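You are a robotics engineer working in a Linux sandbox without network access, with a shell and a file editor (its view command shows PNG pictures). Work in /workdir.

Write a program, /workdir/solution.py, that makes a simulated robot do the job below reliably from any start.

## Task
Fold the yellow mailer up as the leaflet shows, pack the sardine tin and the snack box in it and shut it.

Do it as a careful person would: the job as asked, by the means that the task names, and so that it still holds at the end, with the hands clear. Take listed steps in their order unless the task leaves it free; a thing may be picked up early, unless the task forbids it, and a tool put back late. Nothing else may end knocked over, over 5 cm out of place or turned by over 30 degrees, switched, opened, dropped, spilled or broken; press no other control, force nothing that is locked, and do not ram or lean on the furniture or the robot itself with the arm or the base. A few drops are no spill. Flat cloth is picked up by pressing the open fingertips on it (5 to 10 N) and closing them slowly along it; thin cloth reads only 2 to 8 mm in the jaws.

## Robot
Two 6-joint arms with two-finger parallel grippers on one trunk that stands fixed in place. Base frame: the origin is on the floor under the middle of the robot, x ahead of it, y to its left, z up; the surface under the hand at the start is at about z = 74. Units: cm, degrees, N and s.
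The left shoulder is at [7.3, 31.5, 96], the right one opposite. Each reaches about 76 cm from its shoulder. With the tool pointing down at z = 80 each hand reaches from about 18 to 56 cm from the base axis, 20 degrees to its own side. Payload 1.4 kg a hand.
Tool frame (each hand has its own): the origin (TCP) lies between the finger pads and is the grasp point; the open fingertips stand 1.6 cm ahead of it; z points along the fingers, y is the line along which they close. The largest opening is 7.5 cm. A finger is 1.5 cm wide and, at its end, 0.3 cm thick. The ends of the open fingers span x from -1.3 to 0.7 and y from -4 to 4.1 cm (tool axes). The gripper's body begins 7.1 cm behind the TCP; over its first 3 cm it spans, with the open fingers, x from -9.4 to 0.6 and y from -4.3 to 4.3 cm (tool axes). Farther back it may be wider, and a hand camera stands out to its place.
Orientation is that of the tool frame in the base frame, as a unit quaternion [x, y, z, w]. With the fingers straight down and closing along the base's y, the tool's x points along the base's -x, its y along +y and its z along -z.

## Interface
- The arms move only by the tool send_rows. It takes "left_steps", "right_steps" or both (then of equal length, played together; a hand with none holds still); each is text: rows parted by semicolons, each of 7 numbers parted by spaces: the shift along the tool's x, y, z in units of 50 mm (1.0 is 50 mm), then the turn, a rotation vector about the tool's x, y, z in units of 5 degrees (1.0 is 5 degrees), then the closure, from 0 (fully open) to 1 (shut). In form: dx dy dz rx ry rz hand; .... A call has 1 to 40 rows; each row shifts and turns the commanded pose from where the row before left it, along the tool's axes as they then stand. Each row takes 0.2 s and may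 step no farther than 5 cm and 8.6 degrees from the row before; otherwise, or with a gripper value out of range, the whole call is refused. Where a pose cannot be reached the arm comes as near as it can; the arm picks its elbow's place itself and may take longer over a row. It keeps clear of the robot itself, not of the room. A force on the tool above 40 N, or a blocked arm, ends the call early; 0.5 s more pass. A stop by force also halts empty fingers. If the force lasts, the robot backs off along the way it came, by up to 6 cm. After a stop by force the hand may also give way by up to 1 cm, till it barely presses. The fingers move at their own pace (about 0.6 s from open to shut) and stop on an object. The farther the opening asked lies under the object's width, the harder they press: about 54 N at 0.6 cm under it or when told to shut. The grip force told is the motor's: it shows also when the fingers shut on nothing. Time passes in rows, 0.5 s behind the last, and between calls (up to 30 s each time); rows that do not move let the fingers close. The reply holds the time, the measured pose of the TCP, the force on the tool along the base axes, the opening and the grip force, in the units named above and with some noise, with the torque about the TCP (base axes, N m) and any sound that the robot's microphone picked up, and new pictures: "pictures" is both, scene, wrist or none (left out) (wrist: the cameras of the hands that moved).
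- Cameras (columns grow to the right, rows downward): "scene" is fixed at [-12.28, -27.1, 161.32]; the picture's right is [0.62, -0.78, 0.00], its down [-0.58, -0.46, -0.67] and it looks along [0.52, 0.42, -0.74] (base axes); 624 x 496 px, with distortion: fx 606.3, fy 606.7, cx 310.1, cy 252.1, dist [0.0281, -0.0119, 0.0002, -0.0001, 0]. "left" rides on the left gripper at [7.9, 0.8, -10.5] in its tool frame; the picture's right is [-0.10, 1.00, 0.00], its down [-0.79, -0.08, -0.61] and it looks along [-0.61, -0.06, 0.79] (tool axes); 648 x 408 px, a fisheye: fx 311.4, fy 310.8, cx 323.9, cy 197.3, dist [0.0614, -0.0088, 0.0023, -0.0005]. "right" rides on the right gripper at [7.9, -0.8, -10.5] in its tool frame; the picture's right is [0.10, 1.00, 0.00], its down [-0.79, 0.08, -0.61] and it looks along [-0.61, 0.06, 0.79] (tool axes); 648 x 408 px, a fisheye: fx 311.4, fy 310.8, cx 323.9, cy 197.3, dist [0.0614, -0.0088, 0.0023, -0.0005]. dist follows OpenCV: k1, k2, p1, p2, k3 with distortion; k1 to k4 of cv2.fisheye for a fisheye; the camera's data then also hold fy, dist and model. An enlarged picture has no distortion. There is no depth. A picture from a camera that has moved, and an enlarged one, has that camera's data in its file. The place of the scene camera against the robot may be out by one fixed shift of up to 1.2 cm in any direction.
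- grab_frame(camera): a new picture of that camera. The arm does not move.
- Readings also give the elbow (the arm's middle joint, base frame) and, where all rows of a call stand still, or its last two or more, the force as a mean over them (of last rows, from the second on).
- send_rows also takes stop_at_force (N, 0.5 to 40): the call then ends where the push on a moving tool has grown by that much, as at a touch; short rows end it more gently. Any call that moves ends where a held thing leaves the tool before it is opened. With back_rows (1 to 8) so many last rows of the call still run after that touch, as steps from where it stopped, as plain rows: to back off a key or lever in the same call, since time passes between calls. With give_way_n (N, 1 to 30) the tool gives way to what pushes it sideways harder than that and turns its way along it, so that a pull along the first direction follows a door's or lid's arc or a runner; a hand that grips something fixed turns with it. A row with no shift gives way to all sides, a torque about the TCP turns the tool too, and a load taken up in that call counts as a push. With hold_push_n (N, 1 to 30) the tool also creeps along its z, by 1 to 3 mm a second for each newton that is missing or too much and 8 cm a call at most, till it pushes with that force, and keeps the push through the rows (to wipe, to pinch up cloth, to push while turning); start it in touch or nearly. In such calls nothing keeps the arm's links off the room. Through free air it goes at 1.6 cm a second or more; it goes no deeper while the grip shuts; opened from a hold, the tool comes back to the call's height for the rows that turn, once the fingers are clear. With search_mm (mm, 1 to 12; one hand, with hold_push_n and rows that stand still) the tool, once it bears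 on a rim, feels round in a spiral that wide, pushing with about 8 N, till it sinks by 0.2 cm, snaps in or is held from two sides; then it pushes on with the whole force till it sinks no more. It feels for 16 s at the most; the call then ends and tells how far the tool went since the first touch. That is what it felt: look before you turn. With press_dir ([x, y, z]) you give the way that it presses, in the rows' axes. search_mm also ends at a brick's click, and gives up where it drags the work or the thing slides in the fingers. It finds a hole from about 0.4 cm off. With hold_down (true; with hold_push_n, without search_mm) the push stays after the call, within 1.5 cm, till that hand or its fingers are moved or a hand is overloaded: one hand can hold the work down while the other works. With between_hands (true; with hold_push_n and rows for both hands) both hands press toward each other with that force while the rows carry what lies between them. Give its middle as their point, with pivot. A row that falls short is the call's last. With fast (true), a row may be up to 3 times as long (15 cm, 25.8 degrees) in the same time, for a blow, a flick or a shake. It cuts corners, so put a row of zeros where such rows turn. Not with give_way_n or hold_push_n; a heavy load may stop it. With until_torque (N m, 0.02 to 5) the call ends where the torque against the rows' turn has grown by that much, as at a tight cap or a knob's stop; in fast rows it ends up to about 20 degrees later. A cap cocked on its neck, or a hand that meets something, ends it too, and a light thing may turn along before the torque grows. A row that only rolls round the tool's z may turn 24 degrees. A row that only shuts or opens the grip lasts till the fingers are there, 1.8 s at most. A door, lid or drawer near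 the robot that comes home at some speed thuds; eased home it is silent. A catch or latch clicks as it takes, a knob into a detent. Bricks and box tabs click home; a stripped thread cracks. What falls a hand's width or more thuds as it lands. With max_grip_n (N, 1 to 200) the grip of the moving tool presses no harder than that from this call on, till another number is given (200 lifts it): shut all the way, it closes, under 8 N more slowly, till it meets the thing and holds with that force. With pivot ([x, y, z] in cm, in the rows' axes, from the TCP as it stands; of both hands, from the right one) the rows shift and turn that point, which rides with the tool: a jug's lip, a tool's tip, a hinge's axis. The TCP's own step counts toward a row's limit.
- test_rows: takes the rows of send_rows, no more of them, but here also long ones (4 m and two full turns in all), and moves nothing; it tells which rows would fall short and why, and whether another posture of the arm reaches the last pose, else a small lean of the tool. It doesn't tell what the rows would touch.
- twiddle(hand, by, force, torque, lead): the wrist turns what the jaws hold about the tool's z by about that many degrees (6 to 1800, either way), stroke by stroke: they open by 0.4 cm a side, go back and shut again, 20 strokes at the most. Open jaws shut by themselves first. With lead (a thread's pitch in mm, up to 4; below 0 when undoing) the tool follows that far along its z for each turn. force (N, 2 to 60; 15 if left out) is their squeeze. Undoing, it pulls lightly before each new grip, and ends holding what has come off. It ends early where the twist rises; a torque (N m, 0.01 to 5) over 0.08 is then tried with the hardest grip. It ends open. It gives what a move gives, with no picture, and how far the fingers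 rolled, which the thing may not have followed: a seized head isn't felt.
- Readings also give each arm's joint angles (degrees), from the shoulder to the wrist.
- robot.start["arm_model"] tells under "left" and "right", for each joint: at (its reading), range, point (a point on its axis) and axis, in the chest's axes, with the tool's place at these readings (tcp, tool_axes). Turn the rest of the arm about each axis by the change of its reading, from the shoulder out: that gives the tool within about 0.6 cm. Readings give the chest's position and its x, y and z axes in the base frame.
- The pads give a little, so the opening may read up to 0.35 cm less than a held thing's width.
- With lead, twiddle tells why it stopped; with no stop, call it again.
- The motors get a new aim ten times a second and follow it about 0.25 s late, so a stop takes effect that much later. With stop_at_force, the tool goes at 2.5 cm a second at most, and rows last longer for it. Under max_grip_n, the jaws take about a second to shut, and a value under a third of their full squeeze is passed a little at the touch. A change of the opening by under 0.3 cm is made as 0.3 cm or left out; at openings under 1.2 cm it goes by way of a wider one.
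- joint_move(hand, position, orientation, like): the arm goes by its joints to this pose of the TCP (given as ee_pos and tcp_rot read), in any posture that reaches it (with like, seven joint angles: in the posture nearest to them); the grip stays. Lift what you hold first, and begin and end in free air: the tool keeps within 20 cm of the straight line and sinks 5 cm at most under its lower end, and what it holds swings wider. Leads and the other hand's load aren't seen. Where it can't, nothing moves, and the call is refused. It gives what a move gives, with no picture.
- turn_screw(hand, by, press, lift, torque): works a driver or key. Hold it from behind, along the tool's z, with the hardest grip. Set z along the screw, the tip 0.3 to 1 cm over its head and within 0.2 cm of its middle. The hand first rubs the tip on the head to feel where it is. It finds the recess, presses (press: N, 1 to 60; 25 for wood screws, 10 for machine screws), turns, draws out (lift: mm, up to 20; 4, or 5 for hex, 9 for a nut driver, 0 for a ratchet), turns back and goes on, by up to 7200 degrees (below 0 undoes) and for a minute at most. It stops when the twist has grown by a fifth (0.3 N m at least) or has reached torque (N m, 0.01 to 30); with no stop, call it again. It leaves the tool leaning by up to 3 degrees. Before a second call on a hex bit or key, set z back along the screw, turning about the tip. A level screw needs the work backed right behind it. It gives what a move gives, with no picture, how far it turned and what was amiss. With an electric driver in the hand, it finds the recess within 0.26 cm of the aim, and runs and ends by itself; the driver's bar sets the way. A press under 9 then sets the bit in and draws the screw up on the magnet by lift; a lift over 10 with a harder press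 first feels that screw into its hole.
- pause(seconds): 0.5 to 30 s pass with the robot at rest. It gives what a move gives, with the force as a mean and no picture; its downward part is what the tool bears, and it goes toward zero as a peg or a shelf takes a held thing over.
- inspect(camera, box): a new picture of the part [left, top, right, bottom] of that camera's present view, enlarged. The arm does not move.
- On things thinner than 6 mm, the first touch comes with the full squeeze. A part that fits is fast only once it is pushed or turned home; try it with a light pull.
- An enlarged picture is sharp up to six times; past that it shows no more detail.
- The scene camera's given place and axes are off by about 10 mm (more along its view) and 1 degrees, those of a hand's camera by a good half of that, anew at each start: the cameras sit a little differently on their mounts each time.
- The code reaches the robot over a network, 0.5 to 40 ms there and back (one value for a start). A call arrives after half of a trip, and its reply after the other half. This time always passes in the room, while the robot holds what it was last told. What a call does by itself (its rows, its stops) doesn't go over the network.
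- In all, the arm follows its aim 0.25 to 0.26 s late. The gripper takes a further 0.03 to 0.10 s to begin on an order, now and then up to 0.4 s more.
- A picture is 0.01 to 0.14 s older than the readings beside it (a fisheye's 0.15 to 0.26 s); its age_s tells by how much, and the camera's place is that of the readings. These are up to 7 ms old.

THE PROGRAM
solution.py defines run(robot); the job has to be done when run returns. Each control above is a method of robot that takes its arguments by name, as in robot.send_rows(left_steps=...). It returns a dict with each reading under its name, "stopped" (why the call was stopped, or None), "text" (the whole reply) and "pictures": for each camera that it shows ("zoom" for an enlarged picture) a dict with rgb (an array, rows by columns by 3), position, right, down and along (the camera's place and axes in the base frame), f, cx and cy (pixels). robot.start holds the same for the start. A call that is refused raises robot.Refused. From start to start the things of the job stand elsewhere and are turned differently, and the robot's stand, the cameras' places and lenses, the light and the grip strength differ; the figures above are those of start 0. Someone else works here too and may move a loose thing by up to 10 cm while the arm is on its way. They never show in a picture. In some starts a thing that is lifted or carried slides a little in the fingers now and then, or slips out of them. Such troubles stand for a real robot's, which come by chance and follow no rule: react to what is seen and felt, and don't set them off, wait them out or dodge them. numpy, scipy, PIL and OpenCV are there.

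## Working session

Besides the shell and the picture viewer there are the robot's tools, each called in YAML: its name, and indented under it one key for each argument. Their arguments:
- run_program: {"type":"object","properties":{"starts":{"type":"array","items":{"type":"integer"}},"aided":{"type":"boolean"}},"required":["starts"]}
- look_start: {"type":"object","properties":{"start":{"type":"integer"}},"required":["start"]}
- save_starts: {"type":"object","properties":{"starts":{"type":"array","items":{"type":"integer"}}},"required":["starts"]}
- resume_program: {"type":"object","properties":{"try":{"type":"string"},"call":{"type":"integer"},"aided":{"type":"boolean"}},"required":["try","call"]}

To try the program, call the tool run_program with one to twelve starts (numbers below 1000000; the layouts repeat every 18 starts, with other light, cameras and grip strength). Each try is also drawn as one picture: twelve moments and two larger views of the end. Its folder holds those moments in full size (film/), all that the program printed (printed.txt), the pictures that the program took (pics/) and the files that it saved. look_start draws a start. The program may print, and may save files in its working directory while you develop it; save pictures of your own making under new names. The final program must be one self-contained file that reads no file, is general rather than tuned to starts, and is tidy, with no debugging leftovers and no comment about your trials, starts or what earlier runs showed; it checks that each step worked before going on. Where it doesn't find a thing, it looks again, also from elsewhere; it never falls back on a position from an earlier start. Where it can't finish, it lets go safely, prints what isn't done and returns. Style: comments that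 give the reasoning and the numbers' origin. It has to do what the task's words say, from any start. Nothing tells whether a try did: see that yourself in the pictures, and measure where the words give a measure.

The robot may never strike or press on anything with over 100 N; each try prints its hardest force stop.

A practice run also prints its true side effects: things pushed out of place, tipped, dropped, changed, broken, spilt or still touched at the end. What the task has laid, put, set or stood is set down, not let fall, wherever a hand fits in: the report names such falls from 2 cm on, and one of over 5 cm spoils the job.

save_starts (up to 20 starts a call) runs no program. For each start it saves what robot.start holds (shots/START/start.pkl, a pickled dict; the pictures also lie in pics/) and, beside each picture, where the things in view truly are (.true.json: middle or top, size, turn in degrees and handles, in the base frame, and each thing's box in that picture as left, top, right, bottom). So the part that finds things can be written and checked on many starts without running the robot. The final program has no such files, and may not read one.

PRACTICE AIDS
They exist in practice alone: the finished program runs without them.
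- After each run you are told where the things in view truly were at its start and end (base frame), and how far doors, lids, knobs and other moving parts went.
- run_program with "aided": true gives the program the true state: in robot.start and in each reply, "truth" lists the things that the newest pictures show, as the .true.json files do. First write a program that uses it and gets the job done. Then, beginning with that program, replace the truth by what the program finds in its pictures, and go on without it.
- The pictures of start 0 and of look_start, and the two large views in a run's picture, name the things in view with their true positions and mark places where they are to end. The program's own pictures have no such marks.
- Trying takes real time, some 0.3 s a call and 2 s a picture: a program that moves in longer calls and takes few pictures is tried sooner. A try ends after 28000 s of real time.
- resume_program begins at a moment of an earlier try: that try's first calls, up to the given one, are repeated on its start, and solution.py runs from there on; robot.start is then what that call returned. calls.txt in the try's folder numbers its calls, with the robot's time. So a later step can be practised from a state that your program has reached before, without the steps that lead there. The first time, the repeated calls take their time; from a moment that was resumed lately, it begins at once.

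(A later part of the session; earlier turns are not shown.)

run_program:
  starts: [183,184,185,186,187,188,189,190,191]

```text
start 183: the program ran to its end; ended at 968 s after 669 calls; force stops 0; side effects: none; picture: runs/122_start183/film.png
truly, at the start (base frame, cm): yellow mailer middle [28.6, -4.1, 74.1], turned -79.0 degrees; sardine tin middle [58.8, 21.6, 75.0], turned 63.0 degrees; yellow mailer inside top [28.9, -4.1, 74.3], turned -79.0 degrees; snack box middle [46.9, -27.2, 75.0], turned 46.0 degrees; tomato paste can middle [45.2, 52.0, 78.3], turned -83.0 degrees; saltine stack middle [45.2, 43.2, 78.3], turned -83.0 degrees; saltine stack middle [54.0, 52.0, 78.3], turned -97.0 degrees; salsa jar middle [54.0, 43.2, 78.0], turned -97.0 degrees; drying sachet pack middle [49.2, -56.0, 79.2], turned -83.0 degrees; crossbar middle [45.2, -75.0, 75.2], turned -90.0 degrees; bag clip pack middle [57.2, -53.5, 79.2], turned -86.0 degrees; storage caddy middle [51.2, 69.5, 77.0], turned -90.0 degrees; salsa jar middle [62.8, 52.0, 78.0], turned -83.0 degrees; tomato paste can middle [62.8, 43.2, 78.3], turned -97.0 degrees; yellow mailer right inner wall middle [32.5, -24.2, 74.1], turned to 0.0 degrees (shut 90.0, open 0.0); jar label pack middle [65.2, -56.0, 79.2], turned -96.0 degrees
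truly, at the end (base frame, cm): saltine stack middle [45.2, 43.2, 78.3], turned -83.0 degrees; tomato paste can middle [45.2, 52.0, 78.3], turned -83.0 degrees; salsa jar middle [54.0, 43.2, 78.0], turned -97.0 degrees; saltine stack middle [54.0, 52.0, 78.3], turned -97.0 degrees; yellow mailer right wall top middle [38.8, -13.3, 80.5], turned to 89.4 degrees (shut 90.0, open 0.0); drying sachet pack middle [49.2, -56.0, 79.2], turned -83.0 degrees; yellow mailer right outer wall middle [38.8, -13.6, 77.3], turned to 89.6 degrees (shut 90.0, open 0.0); yellow mailer right inner wall middle [38.9, -12.9, 77.4], turned to 90.0 degrees (shut 90.0, open 0.0); yellow mailer right lid wing middle [39.0, -12.3, 77.9], turned to 93.8 degrees (shut 90.0, open 0.0); yellow mailer left wall top middle [41.8, 6.5, 80.5], turned to 88.7 degrees (shut 90.0, open 0.0); tomato paste can middle [62.8, 43.2, 78.3], turned -97.0 degrees; yellow mailer left front ear middle [38.4, 7.0, 77.2], turned to 89.5 degrees (shut 90.0, open 0.0); yellow mailer left outer wall middle [41.9, 6.9, 77.3], turned to 89.6 degrees (shut 90.0, open 0.0); yellow mailer left inner wall middle [41.7, 6.2, 77.4], turned to 90.6 degrees (shut 90.0, open 0.0); bag clip pack middle [57.2, -53.5, 79.2], turned -86.0 degrees; yellow mailer left lid wing middle [41.7, 5.5, 77.9], turned to 94.9 degrees (shut 90.0, open 0.0)
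truly, parts that move: yellow mailer right inner wall turns from 90 (shut) to 0 (open) degrees: 0 at the start, 0 to 112 on the way, 90 at the end; yellow mailer right wall top turns from 90 (shut) to 0 (open) degrees: 0 at the start, 0 to 89.9 on the way, 89.4 at the end; yellow mailer right outer wall turns from 90 (shut) to 0 (open) degrees: 0 at the start, 0 to 90.4 on the way, 89.6 at the end; yellow mailer right front ear turns from 90 (shut) to 0 (open) degrees: -0 at the start, -0 to 160.3 on the way, 89.5 at the end; yellow mailer right back ear turns from 90 (shut) to 0 (open) degrees: 0 at the start, -10.7 to 155.5 on the way, 89.6 at the end; yellow mailer left inner wall turns from 90 (shut) to 0 (open) degrees: 0 at the start, 0 to 106.3 on the way, 90.6 at the end; yellow mailer left wall top turns from 90 (shut) to 0 (open) degrees: 0 at the start, 0 to 98.5 on the way, 88.7 at the end; yellow mailer left back ear turns from 90 (shut) to 0 (open) degrees: 0 at the start, -1.3 to 154 on the way, 89.6 at the end
The mailer is packed and shut.

start 184: the program ran to its end; ended at 960 s after 653 calls; force stops 0; side effects: none; picture: runs/122_start184/film.png
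truly, at the start (base frame, cm): yellow mailer middle [34.2, -0.4, 74.2], turned -88.0 degrees; sardine tin middle [45.8, 15.1, 75.3], turned -86.0 degrees; yellow mailer inside top [34.6, -0.3, 74.3], turned -88.0 degrees; snack box middle [53.3, -36.1, 75.0], turned -92.0 degrees; tomato paste can middle [45.2, 47.0, 78.3], turned -83.0 degrees; saltine stack middle [45.2, 38.2, 78.3], turned -83.0 degrees; saltine stack middle [54.0, 47.0, 78.3], turned -97.0 degrees; drying sachet pack middle [49.2, -61.0, 79.2], turned -83.0 degrees; salsa jar middle [54.0, 38.2, 78.0], turned -97.0 degrees; storage caddy middle [51.2, 64.5, 77.0], turned -90.0 degrees; bag clip pack middle [57.2, -58.5, 79.2], turned -86.0 degrees; salsa jar middle [62.8, 47.0, 78.0], turned -83.0 degrees; tomato paste can middle [62.8, 38.2, 78.3], turned -97.0 degrees; crossbar middle [45.2, -80.0, 75.2], turned -90.0 degrees; yellow mailer left inner wall middle [33.3, 20.0, 74.2], turned to -0.0 degrees (shut 90.0, open 0.0); yellow mailer left wall top middle [33.5, 16.6, 74.2], turned to -0.0 degrees (shut 90.0, open 0.0)
truly, at the end (base frame, cm): saltine stack middle [45.2, 38.2, 78.3], turned -83.0 degrees; tomato paste can middle [45.2, 47.0, 78.3], turned -83.0 degrees; salsa jar middle [54.0, 38.2, 78.0], turned -97.0 degrees; saltine stack middle [54.0, 47.0, 78.3], turned -97.0 degrees; yellow mailer right wall top middle [38.9, -12.4, 80.4], turned to 90.5 degrees (shut 90.0, open 0.0); yellow mailer right outer wall middle [38.9, -12.7, 77.3], turned to 89.6 degrees (shut 90.0, open 0.0); yellow mailer right inner wall middle [39.0, -12.0, 77.3], turned to 88.9 degrees (shut 90.0, open 0.0); drying sachet pack middle [49.2, -61.0, 79.2], turned -83.0 degrees; yellow mailer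 left wall top middle [41.4, 7.5, 80.5], turned to 90.4 degrees (shut 90.0, open 0.0); tomato paste can middle [62.8, 38.2, 78.3], turned -97.0 degrees; yellow mailer left outer wall middle [41.4, 7.8, 77.3], turned to 89.6 degrees (shut 90.0, open 0.0); yellow mailer left inner wall middle [41.3, 7.1, 77.3], turned to 88.9 degrees (shut 90.0, open 0.0); yellow mailer left lid wing middle [41.3, 6.5, 77.9], turned to 93.8 degrees (shut 90.0, open 0.0); salsa jar middle [62.8, 47.0, 78.0], turned -83.0 degrees; bag clip pack middle [57.2, -58.5, 79.2], turned -86.0 degrees; storage caddy middle [51.2, 64.5, 77.0], turned -90.0 degrees
truly, parts that move: yellow mailer left inner wall turns from 90 (shut) to 0 (open) degrees: -0 at the start, -0 to 106.5 on the way, 88.9 at the end; yellow mailer left wall top turns from 90 (shut) to 0 (open) degrees: -0 at the start, -0 to 98.8 on the way, 90.4 at the end; yellow mailer right inner wall turns from 90 (shut) to 0 (open) degrees: 0 at the start, 0 to 110.6 on the way, 88.9 at the end; yellow mailer right wall top turns from 90 (shut) to 0 (open) degrees: 0 at the start, 0 to 90.8 on the way, 90.5 at the end; yellow mailer right outer wall turns from 90 (shut) to 0 (open) degrees: 0 at the start, 0 to 90.4 on the way, 89.6 at the end; yellow mailer right front ear turns from 90 (shut) to 0 (open) degrees: 0 at the start, 0 to 162.1 on the way, 89.5 at the end; yellow mailer left outer wall turns from 90 (shut) to 0 (open) degrees: -0 at the start, -0.7 to 90.4 on the way, 89.6 at the end; yellow mailer left front ear turns from 90 (shut) to 0 (open) degrees: -0 at the start, -0 to 158.1 on the way, 89.5 at the end
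The mailer is packed and shut.

start 185: the program ran to its end; ended at 1040 s after 710 calls; force stops 0; side effects: none; picture: runs/122_start185/film.png
truly, at the start (base frame, cm): yellow mailer middle [33.3, -17.0, 74.1], turned -127.0 degrees; sardine tin middle [49.4, 14.5, 75.0], turned 140.0 degrees; yellow mailer inside top [33.7, -17.2, 74.3], turned -127.0 degrees; snack box middle [70.7, -37.0, 75.0], turned 70.0 degrees; yellow mailer right back ear middle [33.1, -32.7, 74.1], turned to 0.0 degrees (shut 90.0, open 0.0); yellow mailer right outer wall middle [25.3, -27.8, 74.1], turned to 0.0 degrees (shut 90.0, open 0.0); yellow mailer right wall top middle [23.2, -30.6, 74.1], turned to 0.0 degrees (shut 90.0, open 0.0); yellow mailer right lid wing middle [41.3, -37.3, 74.1], turned to 0.0 degrees (shut 90.0, open 0.0); yellow mailer right inner wall middle [21.2, -33.4, 74.1], turned to 0.0 degrees (shut 90.0, open 0.0); yellow mailer back wall middle [40.8, -22.5, 74.1], turned to -0.0 degrees (shut 90.0, open 0.0); yellow mailer lid middle [48.1, -28.0, 74.1], turned to -0.0 degrees (shut 90.0, open 0.0); yellow mailer right front ear middle [18.4, -21.7, 74.1], turned to -0.0 degrees (shut 90.0, open 0.0); tomato paste can middle [50.2, 42.0, 78.3], turned -83.0 degrees; saltine stack middle [50.2, 33.2, 78.3], turned -83.0 degrees; yellow mailer front wall middle [25.9, -11.4, 74.1], turned to 0.0 degrees (shut 90.0, open 0.0); yellow mailer tuck flap middle [55.2, -33.2, 74.1], turned to -0.0 degrees (shut 90.0, open 0.0)
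truly, at the end (base frame, cm): saltine stack middle [50.2, 33.2, 78.3], turned -83.0 degrees; tomato paste can middle [50.2, 42.0, 78.3], turned -83.0 degrees; yellow mailer right wall top middle [40.2, -13.2, 80.4], turned to 90.4 degrees (shut 90.0, open 0.0); yellow mailer right outer wall middle [40.2, -13.5, 77.3], turned to 89.6 degrees (shut 90.0, open 0.0); yellow mailer right inner wall middle [40.3, -12.8, 77.3], turned to 88.9 degrees (shut 90.0, open 0.0); yellow mailer right lid wing middle [40.4, -12.2, 77.9], turned to 95.0 degrees (shut 90.0, open 0.0); saltine stack middle [59.0, 42.0, 78.3], turned -97.0 degrees; salsa jar middle [59.0, 33.2, 78.0], turned -97.0 degrees; yellow mailer left wall top middle [42.7, 6.7, 80.5], turned to 89.5 degrees (shut 90.0, open 0.0); yellow mailer left front ear middle [39.3, 7.1, 77.2], turned to 89.5 degrees (shut 90.0, open 0.0); yellow mailer left outer wall middle [42.8, 7.0, 77.3], turned to 89.6 degrees (shut 90.0, open 0.0); yellow mailer left lid wing middle [42.6, 5.8, 77.9], turned to 93.3 degrees (shut 90.0, open 0.0); storage caddy middle [56.2, 59.5, 77.0], turned -90.0 degrees; yellow mailer lid middle [41.5, -3.2, 80.2], turned to 91.1 degrees (shut 90.0, open 0.0); yellow mailer front wall middle [35.4, -2.5, 77.3], turned to 89.2 degrees (shut 90.0, open 0.0); yellow mailer tuck flap middle [35.6, -2.5, 77.2], turned to 88.5 degrees (shut 90.0, open 0.0)
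truly, parts that move: yellow mailer right back ear turns from 90 (shut) to 0 (open) degrees: 0 at the start, -10 to 154.2 on the way, 89.6 at the end; yellow mailer right outer wall turns from 90 (shut) to 0 (open) degrees: 0 at the start, 0 to 90.4 on the way, 89.6 at the end; yellow mailer right wall top turns from 90 (shut) to 0 (open) degrees: 0 at the start, 0 to 90.9 on the way, 90.4 at the end; yellow mailer right lid wing turns from 90 (shut) to 0 (open) degrees: 0 at the start, 0 to 159.9 on the way, 95 at the end; yellow mailer right inner wall turns from 90 (shut) to 0 (open) degrees: 0 at the start, 0 to 110.9 on the way, 88.9 at the end; yellow mailer back wall turns from 90 (shut) to 0 (open) degrees: -0 at the start, -0 to 140.8 on the way, 91.1 at the end; yellow mailer lid turns from 90 (shut) to 0 (open) degrees: -0 at the start, -4.6 to 91.1 on the way, 91.1 at the end; yellow mailer right front ear turns from 90 (shut) to 0 (open) degrees: -0 at the start, -0 to 162.7 on the way, 89.5 at the end
The mailer is packed and shut.

start 186: the program ran to its end; ended at 888 s after 614 calls; force stops 0; side effects: none; picture: runs/122_start186/film.png
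truly, at the start (base frame, cm): yellow mailer middle [41.9, 3.2, 74.1], turned -54.0 degrees; sardine tin middle [39.8, 31.7, 75.0], turned 64.0 degrees; yellow mailer inside top [42.2, 3.4, 74.3], turned -54.0 degrees; snack box middle [52.8, -30.7, 75.0], turned 51.0 degrees; yellow mailer left wall top middle [31.9, 16.9, 74.1], turned to 0.0 degrees (shut 90.0, open 0.0); yellow mailer left outer wall middle [33.9, 14.1, 74.1], turned to 0.0 degrees (shut 90.0, open 0.0); yellow mailer left inner wall middle [29.9, 19.7, 74.1], turned to 0.0 degrees (shut 90.0, open 0.0); yellow mailer left front ear middle [27.0, 8.1, 74.1], turned to -0.0 degrees (shut 90.0, open 0.0); yellow mailer left back ear middle [41.8, 18.9, 74.1], turned to 0.0 degrees (shut 90.0, open 0.0); yellow mailer front wall middle [34.4, -2.3, 74.1], turned to 0.0 degrees (shut 90.0, open 0.0); yellow mailer back wall middle [49.4, 8.7, 74.1], turned to -0.0 degrees (shut 90.0, open 0.0); yellow mailer left lid wing middle [50.1, 23.4, 74.1], turned to 0.0 degrees (shut 90.0, open 0.0); yellow mailer lid middle [56.8, 14.1, 74.1], turned to -0.0 degrees (shut 90.0, open 0.0); drying sachet pack middle [54.2, -56.0, 79.2], turned -83.0 degrees; yellow mailer right front ear middle [42.0, -12.5, 74.1], turned to -0.0 degrees (shut 90.0, open 0.0); yellow mailer right outer wall middle [49.8, -7.7, 74.1], turned to 0.0 degrees (shut 90.0, open 0.0)
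truly, at the end (base frame, cm): saltine stack middle [50.2, 43.2, 78.3], turned -83.0 degrees; tomato paste can middle [50.2, 52.0, 78.3], turned -83.0 degrees; yellow mailer right wall top middle [37.6, -12.5, 80.5], turned to 89.8 degrees (shut 90.0, open 0.0); yellow mailer right outer wall middle [37.5, -12.8, 77.3], turned to 89.6 degrees (shut 90.0, open 0.0); yellow mailer right inner wall middle [37.6, -12.1, 77.4], turned to 89.6 degrees (shut 90.0, open 0.0); yellow mailer right lid wing middle [37.7, -11.6, 77.9], turned to 91.7 degrees (shut 90.0, open 0.0); salsa jar middle [59.0, 43.2, 78.0], turned -97.0 degrees; yellow mailer left wall top middle [40.1, 7.4, 80.5], turned to 90.0 degrees (shut 90.0, open 0.0); yellow mailer left outer wall middle [40.1, 7.7, 77.3], turned to 89.6 degrees (shut 90.0, open 0.0); drying sachet pack middle [54.2, -56.0, 79.2], turned -83.0 degrees; yellow mailer left inner wall middle [40.0, 7.0, 77.3], turned to 89.3 degrees (shut 90.0, open 0.0); saltine stack middle [59.0, 52.0, 78.3], turned -97.0 degrees; yellow mailer left lid wing middle [40.0, 6.4, 77.9], turned to 93.7 degrees (shut 90.0, open 0.0); yellow mailer lid middle [38.9, -2.5, 80.2], turned to 91.1 degrees (shut 90.0, open 0.0); yellow mailer front wall middle [32.7, -1.8, 77.3], turned to 89.3 degrees (shut 90.0, open 0.0); yellow mailer tuck flap middle [33.0, -1.8, 77.2], turned to 88.5 degrees (shut 90.0, open 0.0)
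truly, parts that move: yellow mailer left wall top turns from 90 (shut) to 0 (open) degrees: 0 at the start, 0 to 98.7 on the way, 90 at the end; yellow mailer left outer wall turns from 90 (shut) to 0 (open) degrees: 0 at the start, 0 to 90.4 on the way, 89.6 at the end; yellow mailer left inner wall turns from 90 (shut) to 0 (open) degrees: 0 at the start, 0 to 108.7 on the way, 89.3 at the end; yellow mailer left front ear turns from 90 (shut) to 0 (open) degrees: -0 at the start, -0 to 160.3 on the way, 89.5 at the end; yellow mailer left back ear turns from 90 (shut) to 0 (open) degrees: 0 at the start, -1.1 to 150.4 on the way, 89.6 at the end; yellow mailer front wall turns from 90 (shut) to 0 (open) degrees: 0 at the start, 0 to 116.2 on the way, 89.3 at the end; yellow mailer back wall turns from 90 (shut) to 0 (open) degrees: -0 at the start, -0 to 141.1 on the way, 91.1 at the end; yellow mailer left lid wing turns from 90 (shut) to 0 (open) degrees: 0 at the start, 0 to 161.1 on the way, 93.7 at the end
The mailer is packed and shut.

start 187: the program ran to its end; ended at 1073 s after 735 calls; force stops 0; side effects: none; picture: runs/122_start187/film.png
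truly, at the start (base frame, cm): yellow mailer middle [40.8, -11.0, 74.1], turned -122.0 degrees; sardine tin middle [57.1, 37.5, 75.0], turned -31.0 degrees; yellow mailer inside top [41.2, -11.2, 74.3], turned -122.0 degrees; snack box middle [43.3, -29.8, 75.3], turned 29.0 degrees; yellow mailer right outer wall middle [33.7, -22.4, 74.1], turned to -0.0 degrees (shut 90.0, open 0.0); yellow mailer right wall top middle [31.8, -25.4, 74.1], turned to 0.0 degrees (shut 90.0, open 0.0); yellow mailer right front ear middle [26.3, -16.9, 74.2], turned to -0.0 degrees (shut 90.0, open 0.0); yellow mailer right inner wall middle [30.0, -28.3, 74.1], turned to 0.0 degrees (shut 90.0, open 0.0); yellow mailer right back ear middle [41.9, -26.7, 74.1], turned to -0.0 degrees (shut 90.0, open 0.0); yellow mailer front wall middle [33.0, -6.1, 74.1], turned to 0.0 degrees (shut 90.0, open 0.0); yellow mailer back wall middle [48.7, -15.9, 74.1], turned to -0.0 degrees (shut 90.0, open 0.0); yellow mailer right lid wing middle [50.4, -30.6, 74.1], turned to -0.0 degrees (shut 90.0, open 0.0); saltine stack middle [45.2, 48.2, 78.3], turned -83.0 degrees; yellow mailer lid middle [56.5, -20.8, 74.1], turned to 0.0 degrees (shut 90.0, open 0.0); tomato paste can middle [45.2, 57.0, 78.3], turned -83.0 degrees; yellow mailer left outer wall middle [48.0, 0.5, 74.1], turned to 0.0 degrees (shut 90.0, open 0.0)
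truly, at the end (base frame, cm): saltine stack middle [45.2, 48.2, 78.3], turned -83.0 degrees; drying sachet pack middle [49.2, -51.0, 79.2], turned -83.0 degrees; tomato paste can middle [45.2, 57.0, 78.3], turned -83.0 degrees; yellow mailer right wall top middle [39.8, -10.9, 80.5], turned to 90.3 degrees (shut 90.0, open 0.0); salsa jar middle [54.0, 48.2, 78.0], turned -97.0 degrees; yellow mailer right outer wall middle [39.7, -11.2, 77.3], turned to 89.6 degrees (shut 90.0, open 0.0); yellow mailer right inner wall middle [39.8, -10.5, 77.3], turned to 89.1 degrees (shut 90.0, open 0.0); bag clip pack middle [57.2, -48.5, 79.2], turned -86.0 degrees; saltine stack middle [54.0, 57.0, 78.3], turned -97.0 degrees; yellow mailer left wall top middle [41.3, 9.1, 80.5], turned to 89.9 degrees (shut 90.0, open 0.0); yellow mailer left outer wall middle [41.3, 9.4, 77.3], turned to 89.6 degrees (shut 90.0, open 0.0); yellow mailer left lid wing middle [41.2, 8.1, 77.9], turned to 95.4 degrees (shut 90.0, open 0.0); tomato paste can middle [62.8, 48.2, 78.3], turned -97.0 degrees; yellow mailer lid middle [40.5, -0.9, 80.2], turned to 91.1 degrees (shut 90.0, open 0.0); jar label pack middle [65.2, -51.0, 79.2], turned -96.0 degrees; yellow mailer front wall middle [34.3, -0.4, 77.3], turned to 89.3 degrees (shut 90.0, open 0.0)
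truly, parts that move: yellow mailer right outer wall turns from 90 (shut) to 0 (open) degrees: -0 at the start, -0 to 90.4 on the way, 89.6 at the end; yellow mailer right wall top turns from 90 (shut) to 0 (open) degrees: 0 at the start, 0 to 91 on the way, 90.3 at the end; yellow mailer right front ear turns from 90 (shut) to 0 (open) degrees: -0 at the start, -0 to 160.3 on the way, 89.5 at the end; yellow mailer right inner wall turns from 90 (shut) to 0 (open) degrees: 0 at the start, 0 to 111.4 on the way, 89.1 at the end; yellow mailer right back ear turns from 90 (shut) to 0 (open) degrees: -0 at the start, -13.2 to 152.7 on the way, 89.6 at the end; yellow mailer front wall turns from 90 (shut) to 0 (open) degrees: 0 at the start, 0 to 116.3 on the way, 89.3 at the end; yellow mailer back wall turns from 90 (shut) to 0 (open) degrees: -0 at the start, -0 to 142.3 on the way, 91.1 at the end; yellow mailer right lid wing turns from 90 (shut) to 0 (open) degrees: -0 at the start, -0 to 160.3 on the way, 93.8 at the end
Trying to lay the snack box aside: stopped in row 3 (left hand): the held thing left the tool; the commanded pose is now the measured one.
The mailer is packed and shut.

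start 188: the program ran to its end; ended at 978 s after 679 calls; force stops 1, the hardest at 40 N; side effects: none; picture: runs/122_start188/film.png
truly, at the start (base frame, cm): yellow mailer middle [35.2, 8.8, 74.1], turned -112.0 degrees; sardine tin middle [52.4, 30.3, 75.0], turned -83.0 degrees; yellow mailer inside top [35.6, 8.6, 74.3], turned -112.0 degrees; snack box middle [56.5, -20.6, 75.0], turned -22.0 degrees; saltine stack middle [45.2, 53.2, 78.3], turned -83.0 degrees; tomato paste can middle [45.2, 62.0, 78.3], turned -83.0 degrees; drying sachet pack middle [49.2, -46.0, 79.2], turned -83.0 degrees; salsa jar middle [54.0, 53.2, 78.0], turned -97.0 degrees; saltine stack middle [54.0, 62.0, 78.3], turned -97.0 degrees; bag clip pack middle [57.2, -43.5, 79.2], turned -86.0 degrees; crossbar middle [45.2, -65.0, 75.2], turned -90.0 degrees; storage caddy middle [51.2, 79.5, 77.0], turned -90.0 degrees; yellow mailer left inner wall middle [42.9, 27.7, 74.1], turned to 0.0 degrees (shut 90.0, open 0.0); tomato paste can middle [62.8, 53.2, 78.3], turned -97.0 degrees; yellow mailer left front ear middle [31.5, 24.0, 74.1], turned to -0.0 degrees (shut 90.0, open 0.0); salsa jar middle [62.8, 62.0, 78.0], turned -83.0 degrees
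truly, at the end (base frame, cm): drying sachet pack middle [49.2, -46.0, 79.2], turned -83.0 degrees; saltine stack middle [45.2, 53.2, 78.3], turned -83.0 degrees; yellow mailer right wall top middle [40.3, -12.1, 80.5], turned to 89.9 degrees (shut 90.0, open 0.0); bag clip pack middle [57.1, -43.7, 79.2], turned -85.0 degrees; yellow mailer right outer wall middle [40.3, -12.4, 77.3], turned to 89.6 degrees (shut 90.0, open 0.0); salsa jar middle [54.0, 53.2, 78.0], turned -97.0 degrees; tomato paste can middle [45.2, 62.0, 78.3], turned -83.0 degrees; yellow mailer right inner wall middle [40.4, -11.7, 77.4], turned to 89.5 degrees (shut 90.0, open 0.0); yellow mailer left wall top middle [42.6, 7.8, 80.5], turned to 89.8 degrees (shut 90.0, open 0.0); yellow mailer left outer wall middle [42.6, 8.2, 77.3], turned to 89.6 degrees (shut 90.0, open 0.0); crossbar middle [45.2, -65.0, 75.2], turned -90.0 degrees; yellow mailer left inner wall middle [42.5, 7.4, 77.4], turned to 89.6 degrees (shut 90.0, open 0.0); saltine stack middle [54.0, 62.0, 78.3], turned -97.0 degrees; yellow mailer left lid wing middle [42.5, 7.0, 77.9], turned to 89.6 degrees (shut 90.0, open 0.0); tomato paste can middle [62.8, 53.2, 78.3], turned -97.0 degrees; jar label pack middle [65.2, -46.0, 79.2], turned -96.0 degrees
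truly, parts that move: yellow mailer left inner wall turns from 90 (shut) to 0 (open) degrees: 0 at the start, 0 to 109.8 on the way, 89.6 at the end; yellow mailer left front ear turns from 90 (shut) to 0 (open) degrees: -0 at the start, -0 to 160.9 on the way, 89.5 at the end; yellow mailer right inner wall turns from 90 (shut) to 0 (open) degrees: 0 at the start, 0 to 110.1 on the way, 89.5 at the end; yellow mailer right wall top turns from 90 (shut) to 0 (open) degrees: 0 at the start, 0 to 90.2 on the way, 89.9 at the end; yellow mailer left wall top turns from 90 (shut) to 0 (open) degrees: 0 at the start, 0 to 99 on the way, 89.8 at the end; yellow mailer left outer wall turns from 90 (shut) to 0 (open) degrees: 0 at the start, 0 to 90.4 on the way, 89.6 at the end; yellow mailer left back ear turns from 90 (shut) to 0 (open) degrees: 0 at the start, -1.2 to 152 on the way, 89.6 at the end; yellow mailer front wall turns from 90 (shut) to 0 (open) degrees: 0 at the start, 0 to 117.5 on the way, 89.4 at the end
Trying to raise the front wall: stopped in row 13 (left hand): the force on the tool passed its limit at 40 N (the readings are from after the stop); the commanded pose is now the measured one.
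The mailer is packed and shut.

start 189: the program ran to its end; ended at 970 s after 679 calls; force stops 1, the hardest at 40 N; side effects: none; picture: runs/122_start189/film.png
truly, at the start (base frame, cm): yellow mailer middle [36.1, 10.3, 74.1], turned -102.0 degrees; sardine tin middle [41.4, 32.3, 75.3], turned -33.0 degrees; yellow mailer inside top [36.5, 10.2, 74.3], turned -102.0 degrees; snack box middle [48.3, -22.7, 75.0], turned -152.0 degrees; yellow mailer left front ear middle [29.8, 24.7, 74.2], turned to -0.0 degrees (shut 90.0, open 0.0); yellow mailer left outer wall middle [38.9, 23.5, 74.2], turned to 0.0 degrees (shut 90.0, open 0.0); yellow mailer left wall top middle [39.6, 26.9, 74.1], turned to -0.0 degrees (shut 90.0, open 0.0); yellow mailer left inner wall middle [40.3, 30.3, 74.1], turned to 0.0 degrees (shut 90.0, open 0.0); yellow mailer front wall middle [27.0, 12.2, 74.1], turned to 0.0 degrees (shut 90.0, open 0.0); yellow mailer left back ear middle [47.7, 20.9, 74.1], turned to 0.0 degrees (shut 90.0, open 0.0); drying sachet pack middle [49.2, -46.0, 79.2], turned -83.0 degrees; yellow mailer back wall middle [45.2, 8.4, 74.1], turned to 0.0 degrees (shut 90.0, open 0.0); yellow mailer right front ear middle [24.5, -0.3, 74.1], turned to -0.0 degrees (shut 90.0, open 0.0); yellow mailer left lid wing middle [56.6, 17.8, 74.1], turned to 0.0 degrees (shut 90.0, open 0.0); yellow mailer right outer wall middle [33.3, -2.9, 74.1], turned to 0.0 degrees (shut 90.0, open 0.0); bag clip pack middle [57.2, -43.5, 79.2], turned -86.0 degrees
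truly, at the end (base frame, cm): drying sachet pack middle [49.2, -46.0, 79.2], turned -83.0 degrees; saltine stack middle [45.2, 53.2, 78.3], turned -83.0 degrees; yellow mailer right wall top middle [40.1, -11.2, 80.5], turned to 90.0 degrees (shut 90.0, open 0.0); bag clip pack middle [57.2, -43.5, 79.2], turned -86.0 degrees; tomato paste can middle [45.2, 62.0, 78.3], turned -83.0 degrees; salsa jar middle [54.0, 53.2, 78.0], turned -97.0 degrees; yellow mailer right outer wall middle [40.1, -11.5, 77.3], turned to 89.6 degrees (shut 90.0, open 0.0); yellow mailer right inner wall middle [40.1, -10.8, 77.3], turned to 89.3 degrees (shut 90.0, open 0.0); yellow mailer right lid wing middle [40.2, -10.3, 77.9], turned to 91.5 degrees (shut 90.0, open 0.0); yellow mailer left wall top middle [42.1, 8.8, 80.5], turned to 90.3 degrees (shut 90.0, open 0.0); yellow mailer left outer wall middle [42.1, 9.1, 77.3], turned to 89.6 degrees (shut 90.0, open 0.0); crossbar middle [45.2, -65.0, 75.2], turned -90.0 degrees; saltine stack middle [54.0, 62.0, 78.3], turned -97.0 degrees; yellow mailer left inner wall middle [42.0, 8.4, 77.3], turned to 89.1 degrees (shut 90.0, open 0.0); yellow mailer left lid wing middle [42.0, 7.9, 77.9], turned to 91.4 degrees (shut 90.0, open 0.0); jar label pack middle [65.2, -46.0, 79.2], turned -96.0 degrees
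truly, parts that move: yellow mailer left front ear turns from 90 (shut) to 0 (open) degrees: -0 at the start, -0 to 162.1 on the way, 89.5 at the end; yellow mailer left outer wall turns from 90 (shut) to 0 (open) degrees: 0 at the start, 0 to 90.4 on the way, 89.6 at the end; yellow mailer left wall top turns from 90 (shut) to 0 (open) degrees: -0 at the start, -0 to 99.5 on the way, 90.3 at the end; yellow mailer left inner wall turns from 90 (shut) to 0 (open) degrees: 0 at the start, 0 to 107.8 on the way, 89.1 at the end; yellow mailer front wall turns from 90 (shut) to 0 (open) degrees: 0 at the start, 0 to 115.3 on the way, 89.4 at the end; yellow mailer left back ear turns from 90 (shut) to 0 (open) degrees: 0 at the start, -1.2 to 152.5 on the way, 89.6 at the end; yellow mailer back wall turns from 90 (shut) to 0 (open) degrees: 0 at the start, -0.1 to 141.1 on the way, 91 at the end; yellow mailer right front ear turns from 90 (shut) to 0 (open) degrees: -0 at the start, -0 to 156.9 on the way, 89.5 at the end
Trying to raise the front wall: stopped in row 11 (left hand): the force on the tool passed its limit at 40 N (the readings are from after the stop); the commanded pose is now the measured one.
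The mailer is packed and shut.

start 190: the program ran to its end; ended at 941 s after 648 calls; force stops 0; side effects: none; picture: runs/122_start190/film.png
truly, at the start (base frame, cm): yellow mailer middle [29.8, 1.9, 74.2], turned -60.0 degrees; sardine tin middle [46.8, 24.5, 75.2], turned 48.0 degrees; yellow mailer inside top [30.2, 2.1, 74.3], turned -60.0 degrees; snack box middle [55.6, -14.3, 75.0], turned -112.0 degrees; yellow mailer left back ear middle [31.5, 17.6, 74.2], turned to 0.0 degrees (shut 90.0, open 0.0); yellow mailer left lid wing middle [40.2, 21.1, 74.1], turned to -0.0 degrees (shut 90.0, open 0.0); yellow mailer back wall middle [37.9, 6.5, 74.2], turned to 0.0 degrees (shut 90.0, open 0.0); yellow mailer left outer wall middle [23.1, 13.7, 74.2], turned to 0.0 degrees (shut 90.0, open 0.0); yellow mailer left wall top middle [21.4, 16.7, 74.2], turned to -0.0 degrees (shut 90.0, open 0.0); yellow mailer lid middle [45.9, 11.1, 74.1], turned to -0.0 degrees (shut 90.0, open 0.0); yellow mailer left inner wall middle [19.7, 19.7, 74.2], turned to -0.0 degrees (shut 90.0, open 0.0); yellow mailer tuck flap middle [53.5, 15.4, 74.1], turned to 0.0 degrees (shut 90.0, open 0.0); yellow mailer left front ear middle [15.5, 8.5, 74.1], turned to 0.0 degrees (shut 90.0, open 0.0); drying sachet pack middle [49.2, -51.0, 79.2], turned -83.0 degrees; yellow mailer right lid wing middle [51.6, 1.1, 74.2], turned to 0.0 degrees (shut 90.0, open 0.0); yellow mailer front wall middle [21.7, -2.6, 74.2], turned to 0.0 degrees (shut 90.0, open 0.0)
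truly, at the end (base frame, cm): saltine stack middle [45.2, 48.2, 78.3], turned -83.0 degrees; drying sachet pack middle [49.2, -51.0, 79.2], turned -83.0 degrees; tomato paste can middle [45.2, 57.0, 78.3], turned -83.0 degrees; yellow mailer right wall top middle [38.6, -10.8, 80.4], turned to 90.6 degrees (shut 90.0, open 0.0); salsa jar middle [54.0, 48.2, 78.0], turned -97.0 degrees; yellow mailer right outer wall middle [38.6, -11.1, 77.3], turned to 89.6 degrees (shut 90.0, open 0.0); yellow mailer right inner wall middle [38.6, -10.4, 77.3], turned to 88.7 degrees (shut 90.0, open 0.0); bag clip pack middle [57.2, -48.5, 79.2], turned -86.0 degrees; yellow mailer left wall top middle [40.5, 9.1, 80.5], turned to 90.0 degrees (shut 90.0, open 0.0); saltine stack middle [54.0, 57.0, 78.3], turned -97.0 degrees; yellow mailer left outer wall middle [40.6, 9.5, 77.3], turned to 89.6 degrees (shut 90.0, open 0.0); yellow mailer left lid wing middle [40.5, 8.1, 77.9], turned to 95.5 degrees (shut 90.0, open 0.0); tomato paste can middle [62.8, 48.2, 78.3], turned -97.0 degrees; yellow mailer lid middle [39.6, -0.8, 80.2], turned to 91.1 degrees (shut 90.0, open 0.0); yellow mailer front wall middle [33.4, -0.2, 77.3], turned to 89.3 degrees (shut 90.0, open 0.0); yellow mailer tuck flap middle [33.7, -0.3, 77.2], turned to 88.5 degrees (shut 90.0, open 0.0)
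truly, parts that move: yellow mailer left back ear turns from 90 (shut) to 0 (open) degrees: 0 at the start, -1.3 to 150.8 on the way, 89.6 at the end; yellow mailer left lid wing turns from 90 (shut) to 0 (open) degrees: -0 at the start, -0 to 162.1 on the way, 95.5 at the end; yellow mailer back wall turns from 90 (shut) to 0 (open) degrees: 0 at the start, 0 to 142.2 on the way, 91.1 at the end; yellow mailer left outer wall turns from 90 (shut) to 0 (open) degrees: 0 at the start, 0 to 90.4 on the way, 89.6 at the end; yellow mailer left wall top turns from 90 (shut) to 0 (open) degrees: -0 at the start, -0 to 99.5 on the way, 90 at the end; yellow mailer lid turns from 90 (shut) to 0 (open) degrees: -0 at the start, -4.2 to 91.1 on the way, 91.1 at the end; yellow mailer left inner wall turns from 90 (shut) to 0 (open) degrees: -0 at the start, -0 to 98.8 on the way, 89.4 at the end; yellow mailer tuck flap turns from 90 (shut) to 0 (open) degrees: 0 at the start, -0.7 to 114.8 on the way, 88.5 at the end
The mailer is packed and shut.

start 191: the program ran to its end; ended at 974 s after 666 calls; force stops 0; side effects: none; picture: runs/122_start191/film.png
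truly, at the start (base frame, cm): yellow mailer middle [45.5, 16.3, 74.2], turned -136.0 degrees; sardine tin middle [49.7, 37.9, 75.0], turned -23.0 degrees; yellow mailer inside top [45.8, 16.0, 74.3], turned -136.0 degrees; snack box middle [25.4, -26.3, 75.0], turned 37.0 degrees; yellow mailer front wall middle [39.1, 22.9, 74.2], turned to -0.0 degrees (shut 90.0, open 0.0); yellow mailer left front ear middle [48.2, 31.7, 74.2], turned to -0.0 degrees (shut 90.0, open 0.0); yellow mailer right front ear middle [30.0, 13.9, 74.2], turned to -0.0 degrees (shut 90.0, open 0.0); drying sachet pack middle [49.2, -46.0, 79.2], turned -83.0 degrees; yellow mailer left outer wall middle [55.2, 25.7, 74.2], turned to 0.0 degrees (shut 90.0, open 0.0); yellow mailer left wall top middle [57.7, 28.1, 74.2], turned to -0.0 degrees (shut 90.0, open 0.0); yellow mailer right outer wall middle [35.9, 6.8, 74.2], turned to 0.0 degrees (shut 90.0, open 0.0); yellow mailer left inner wall middle [60.1, 30.5, 74.2], turned to -0.0 degrees (shut 90.0, open 0.0); yellow mailer back wall middle [52.0, 9.6, 74.2], turned to 0.0 degrees (shut 90.0, open 0.0); yellow mailer right wall top middle [33.4, 4.4, 74.2], turned to -0.0 degrees (shut 90.0, open 0.0); saltine stack middle [45.2, 53.2, 78.3], turned -83.0 degrees; bag clip pack middle [57.2, -43.5, 79.2], turned -86.0 degrees
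truly, at the end (base frame, cm): drying sachet pack middle [49.2, -46.0, 79.2], turned -83.0 degrees; saltine stack middle [45.2, 53.2, 78.3], turned -83.0 degrees; yellow mailer right wall top middle [38.6, -12.0, 80.5], turned to 90.2 degrees (shut 90.0, open 0.0); yellow mailer right outer wall middle [38.6, -12.3, 77.3], turned to 89.6 degrees (shut 90.0, open 0.0); bag clip pack middle [57.1, -43.6, 79.2], turned -86.0 degrees; yellow mailer right inner wall middle [38.6, -11.6, 77.3], turned to 89.1 degrees (shut 90.0, open 0.0); tomato paste can middle [45.2, 62.0, 78.3], turned -83.0 degrees; salsa jar middle [54.0, 53.2, 78.0], turned -97.0 degrees; yellow mailer left wall top middle [40.6, 7.9, 80.5], turned to 90.1 degrees (shut 90.0, open 0.0); yellow mailer left outer wall middle [40.6, 8.3, 77.3], turned to 89.6 degrees (shut 90.0, open 0.0); yellow mailer left inner wall middle [40.6, 7.5, 77.3], turned to 89.3 degrees (shut 90.0, open 0.0); crossbar middle [45.2, -65.0, 75.2], turned -90.0 degrees; yellow mailer left lid wing middle [40.5, 6.9, 77.9], turned to 95.7 degrees (shut 90.0, open 0.0); saltine stack middle [54.0, 62.0, 78.3], turned -97.0 degrees; jar label pack middle [65.2, -46.0, 79.2], turned -96.0 degrees; yellow mailer lid middle [39.6, -2.0, 80.2], turned to 91.2 degrees (shut 90.0, open 0.0)
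truly, parts that move: yellow mailer front wall turns from 90 (shut) to 0 (open) degrees: -0 at the start, -0 to 112.4 on the way, 89.3 at the end; yellow mailer left front ear turns from 90 (shut) to 0 (open) degrees: -0 at the start, -0 to 159.3 on the way, 89.5 at the end; yellow mailer right front ear turns from 90 (shut) to 0 (open) degrees: -0 at the start, -0 to 159.3 on the way, 89.5 at the end; yellow mailer left outer wall turns from 90 (shut) to 0 (open) degrees: 0 at the start, 0 to 90.4 on the way, 89.6 at the end; yellow mailer left wall top turns from 90 (shut) to 0 (open) degrees: -0 at the start, -0 to 99.6 on the way, 90.1 at the end; yellow mailer right outer wall turns from 90 (shut) to 0 (open) degrees: 0 at the start, 0 to 90.4 on the way, 89.6 at the end; yellow mailer left inner wall turns from 90 (shut) to 0 (open) degrees: -0 at the start, -0 to 110.1 on the way, 89.3 at the end; yellow mailer back wall turns from 90 (shut) to 0 (open) degrees: 0 at the start, 0 to 141.4 on the way, 91 at the end
The mailer is packed and shut.
```

```bash
cd /workdir && cmp solution.py bak/release122.py && echo same && wc -l solution.py && ls /tmp/chk.py && python3 /tmp/chk.py 122 183 184 185 186 187 188 189 190 191
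```

```text
same
1821 solution.py
/tmp/chk.py
```

View /tmp/v.png

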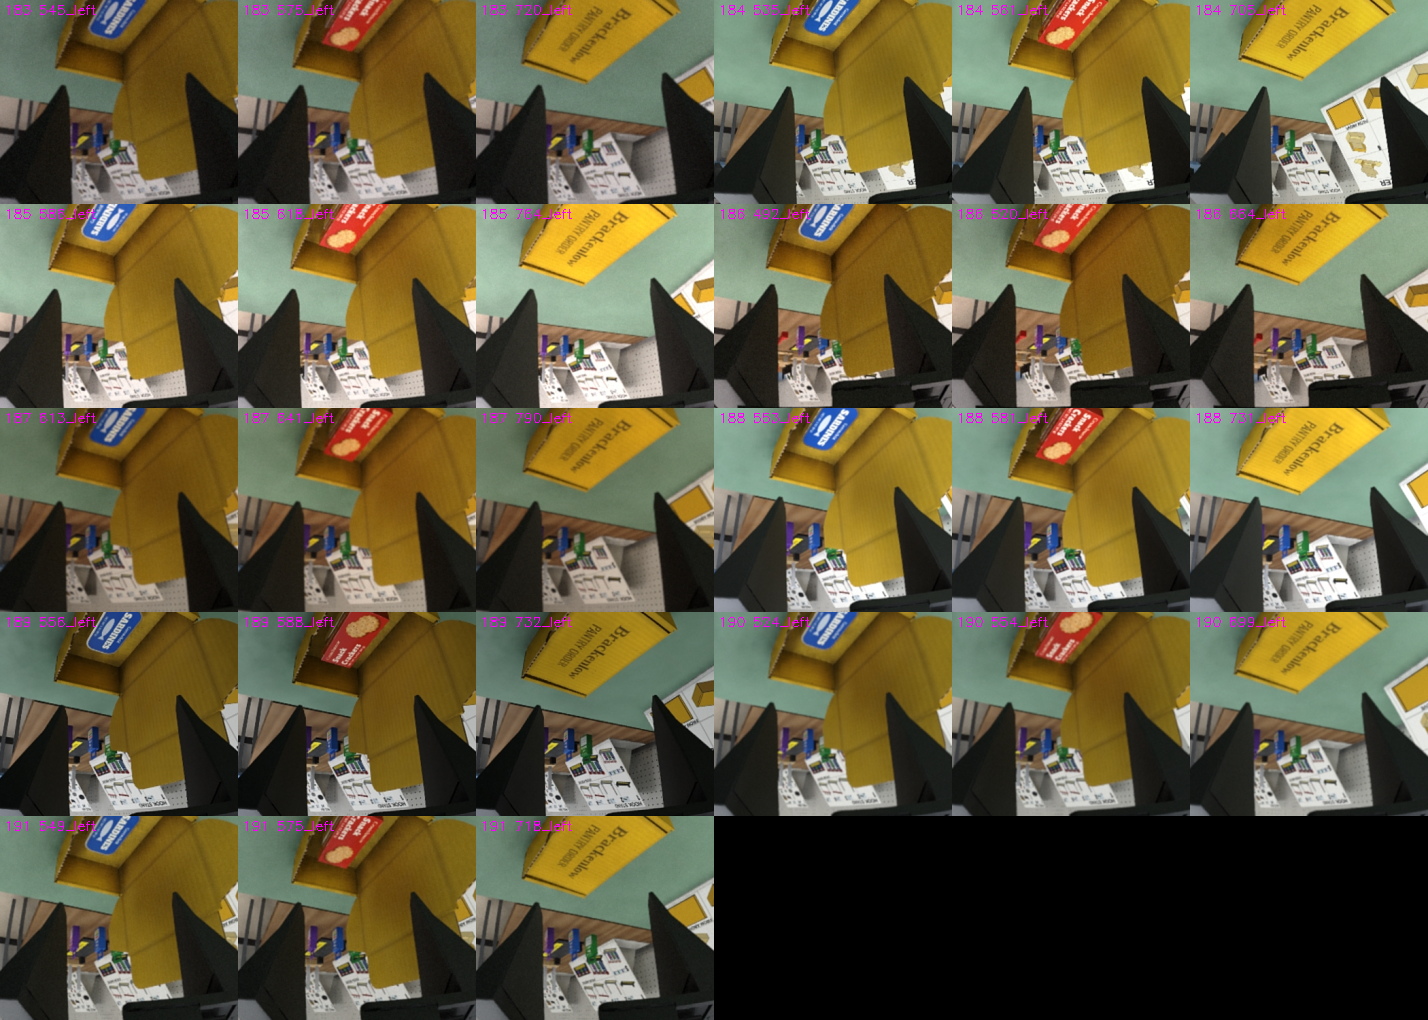

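```bash
cat /tmp/chk.py; ls /workdir; ls /workdir/tries | tail -12
```

```text
import cv2, numpy as np, glob, sys, os, re
run=sys.argv[1]; starts=[int(s) for s in sys.argv[2:]]
rows=[]
for s in starts:
    d=f'runs/{run}_start{s}/pics'
    fs=sorted(glob.glob(d+'/*.png'), key=lambda f:int(os.path.basename(f).split('_')[0]))
    fs=[f for f in fs if 'scene' not in f][-26:]
    def score(f,col):
        im=cv2.imread(f); h,sv,v=np.moveaxis(cv2.cvtColor(im,cv2.COLOR_BGR2HSV).astype(int),-1,0)
        y=((h>15)&(h<34)&(sv>140)).astype(np.uint8)
        n,l,st,_=cv2.connectedComponentsWithStats(y)
        if n<2: return 0
        k=1+st[1:,4].argmax()
        hull=np.zeros_like(y); cv2.fillConvexPoly(hull,cv2.convexHull(np.argwhere(l==k)[:,::-1].astype(np.int32)),1)
        m=((h>100)&(h<120)&(sv>90)&(v>60)) if col=='b' else (((h<6)|(h>170))&(sv>90)&(v>30))
        return (m&(hull>0)).sum()
    lf=[f for f in fs if 'left' in f]
    tin=next((f for f in lf if score(f,'b')>500),lf[0])
    sn=next((f for f in lf if int(os.path.basename(f).split('_')[0])>int(os.path.basename(tin).split('_')[0]) and score(f,'r')>800),lf[0])
    row=[]
    for f in (tin,sn,fs[-1]):
        im=cv2.imread(f)[40:340,150:500]; im=cv2.resize(im,None,fx=0.68,fy=0.68,interpolation=cv2.INTER_AREA)
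        cv2.putText(im,f'{s} '+os.path.basename(f)[:-4],(4,14),0,0.45,(255,0,255),1); row.append(im)
    rows.append(np.hstack(row))
if len(rows)%2: rows.append(np.zeros_like(rows[0]))
cv2.imwrite('/tmp/v.png',np.vstack([np.hstack(rows[i:i+2]) for i in range(0,len(rows),2)]))
bak
dev
pics
runs
shots
solution.py
src
start0ls: cannot access '/workdir/tries': No such file or directory
```

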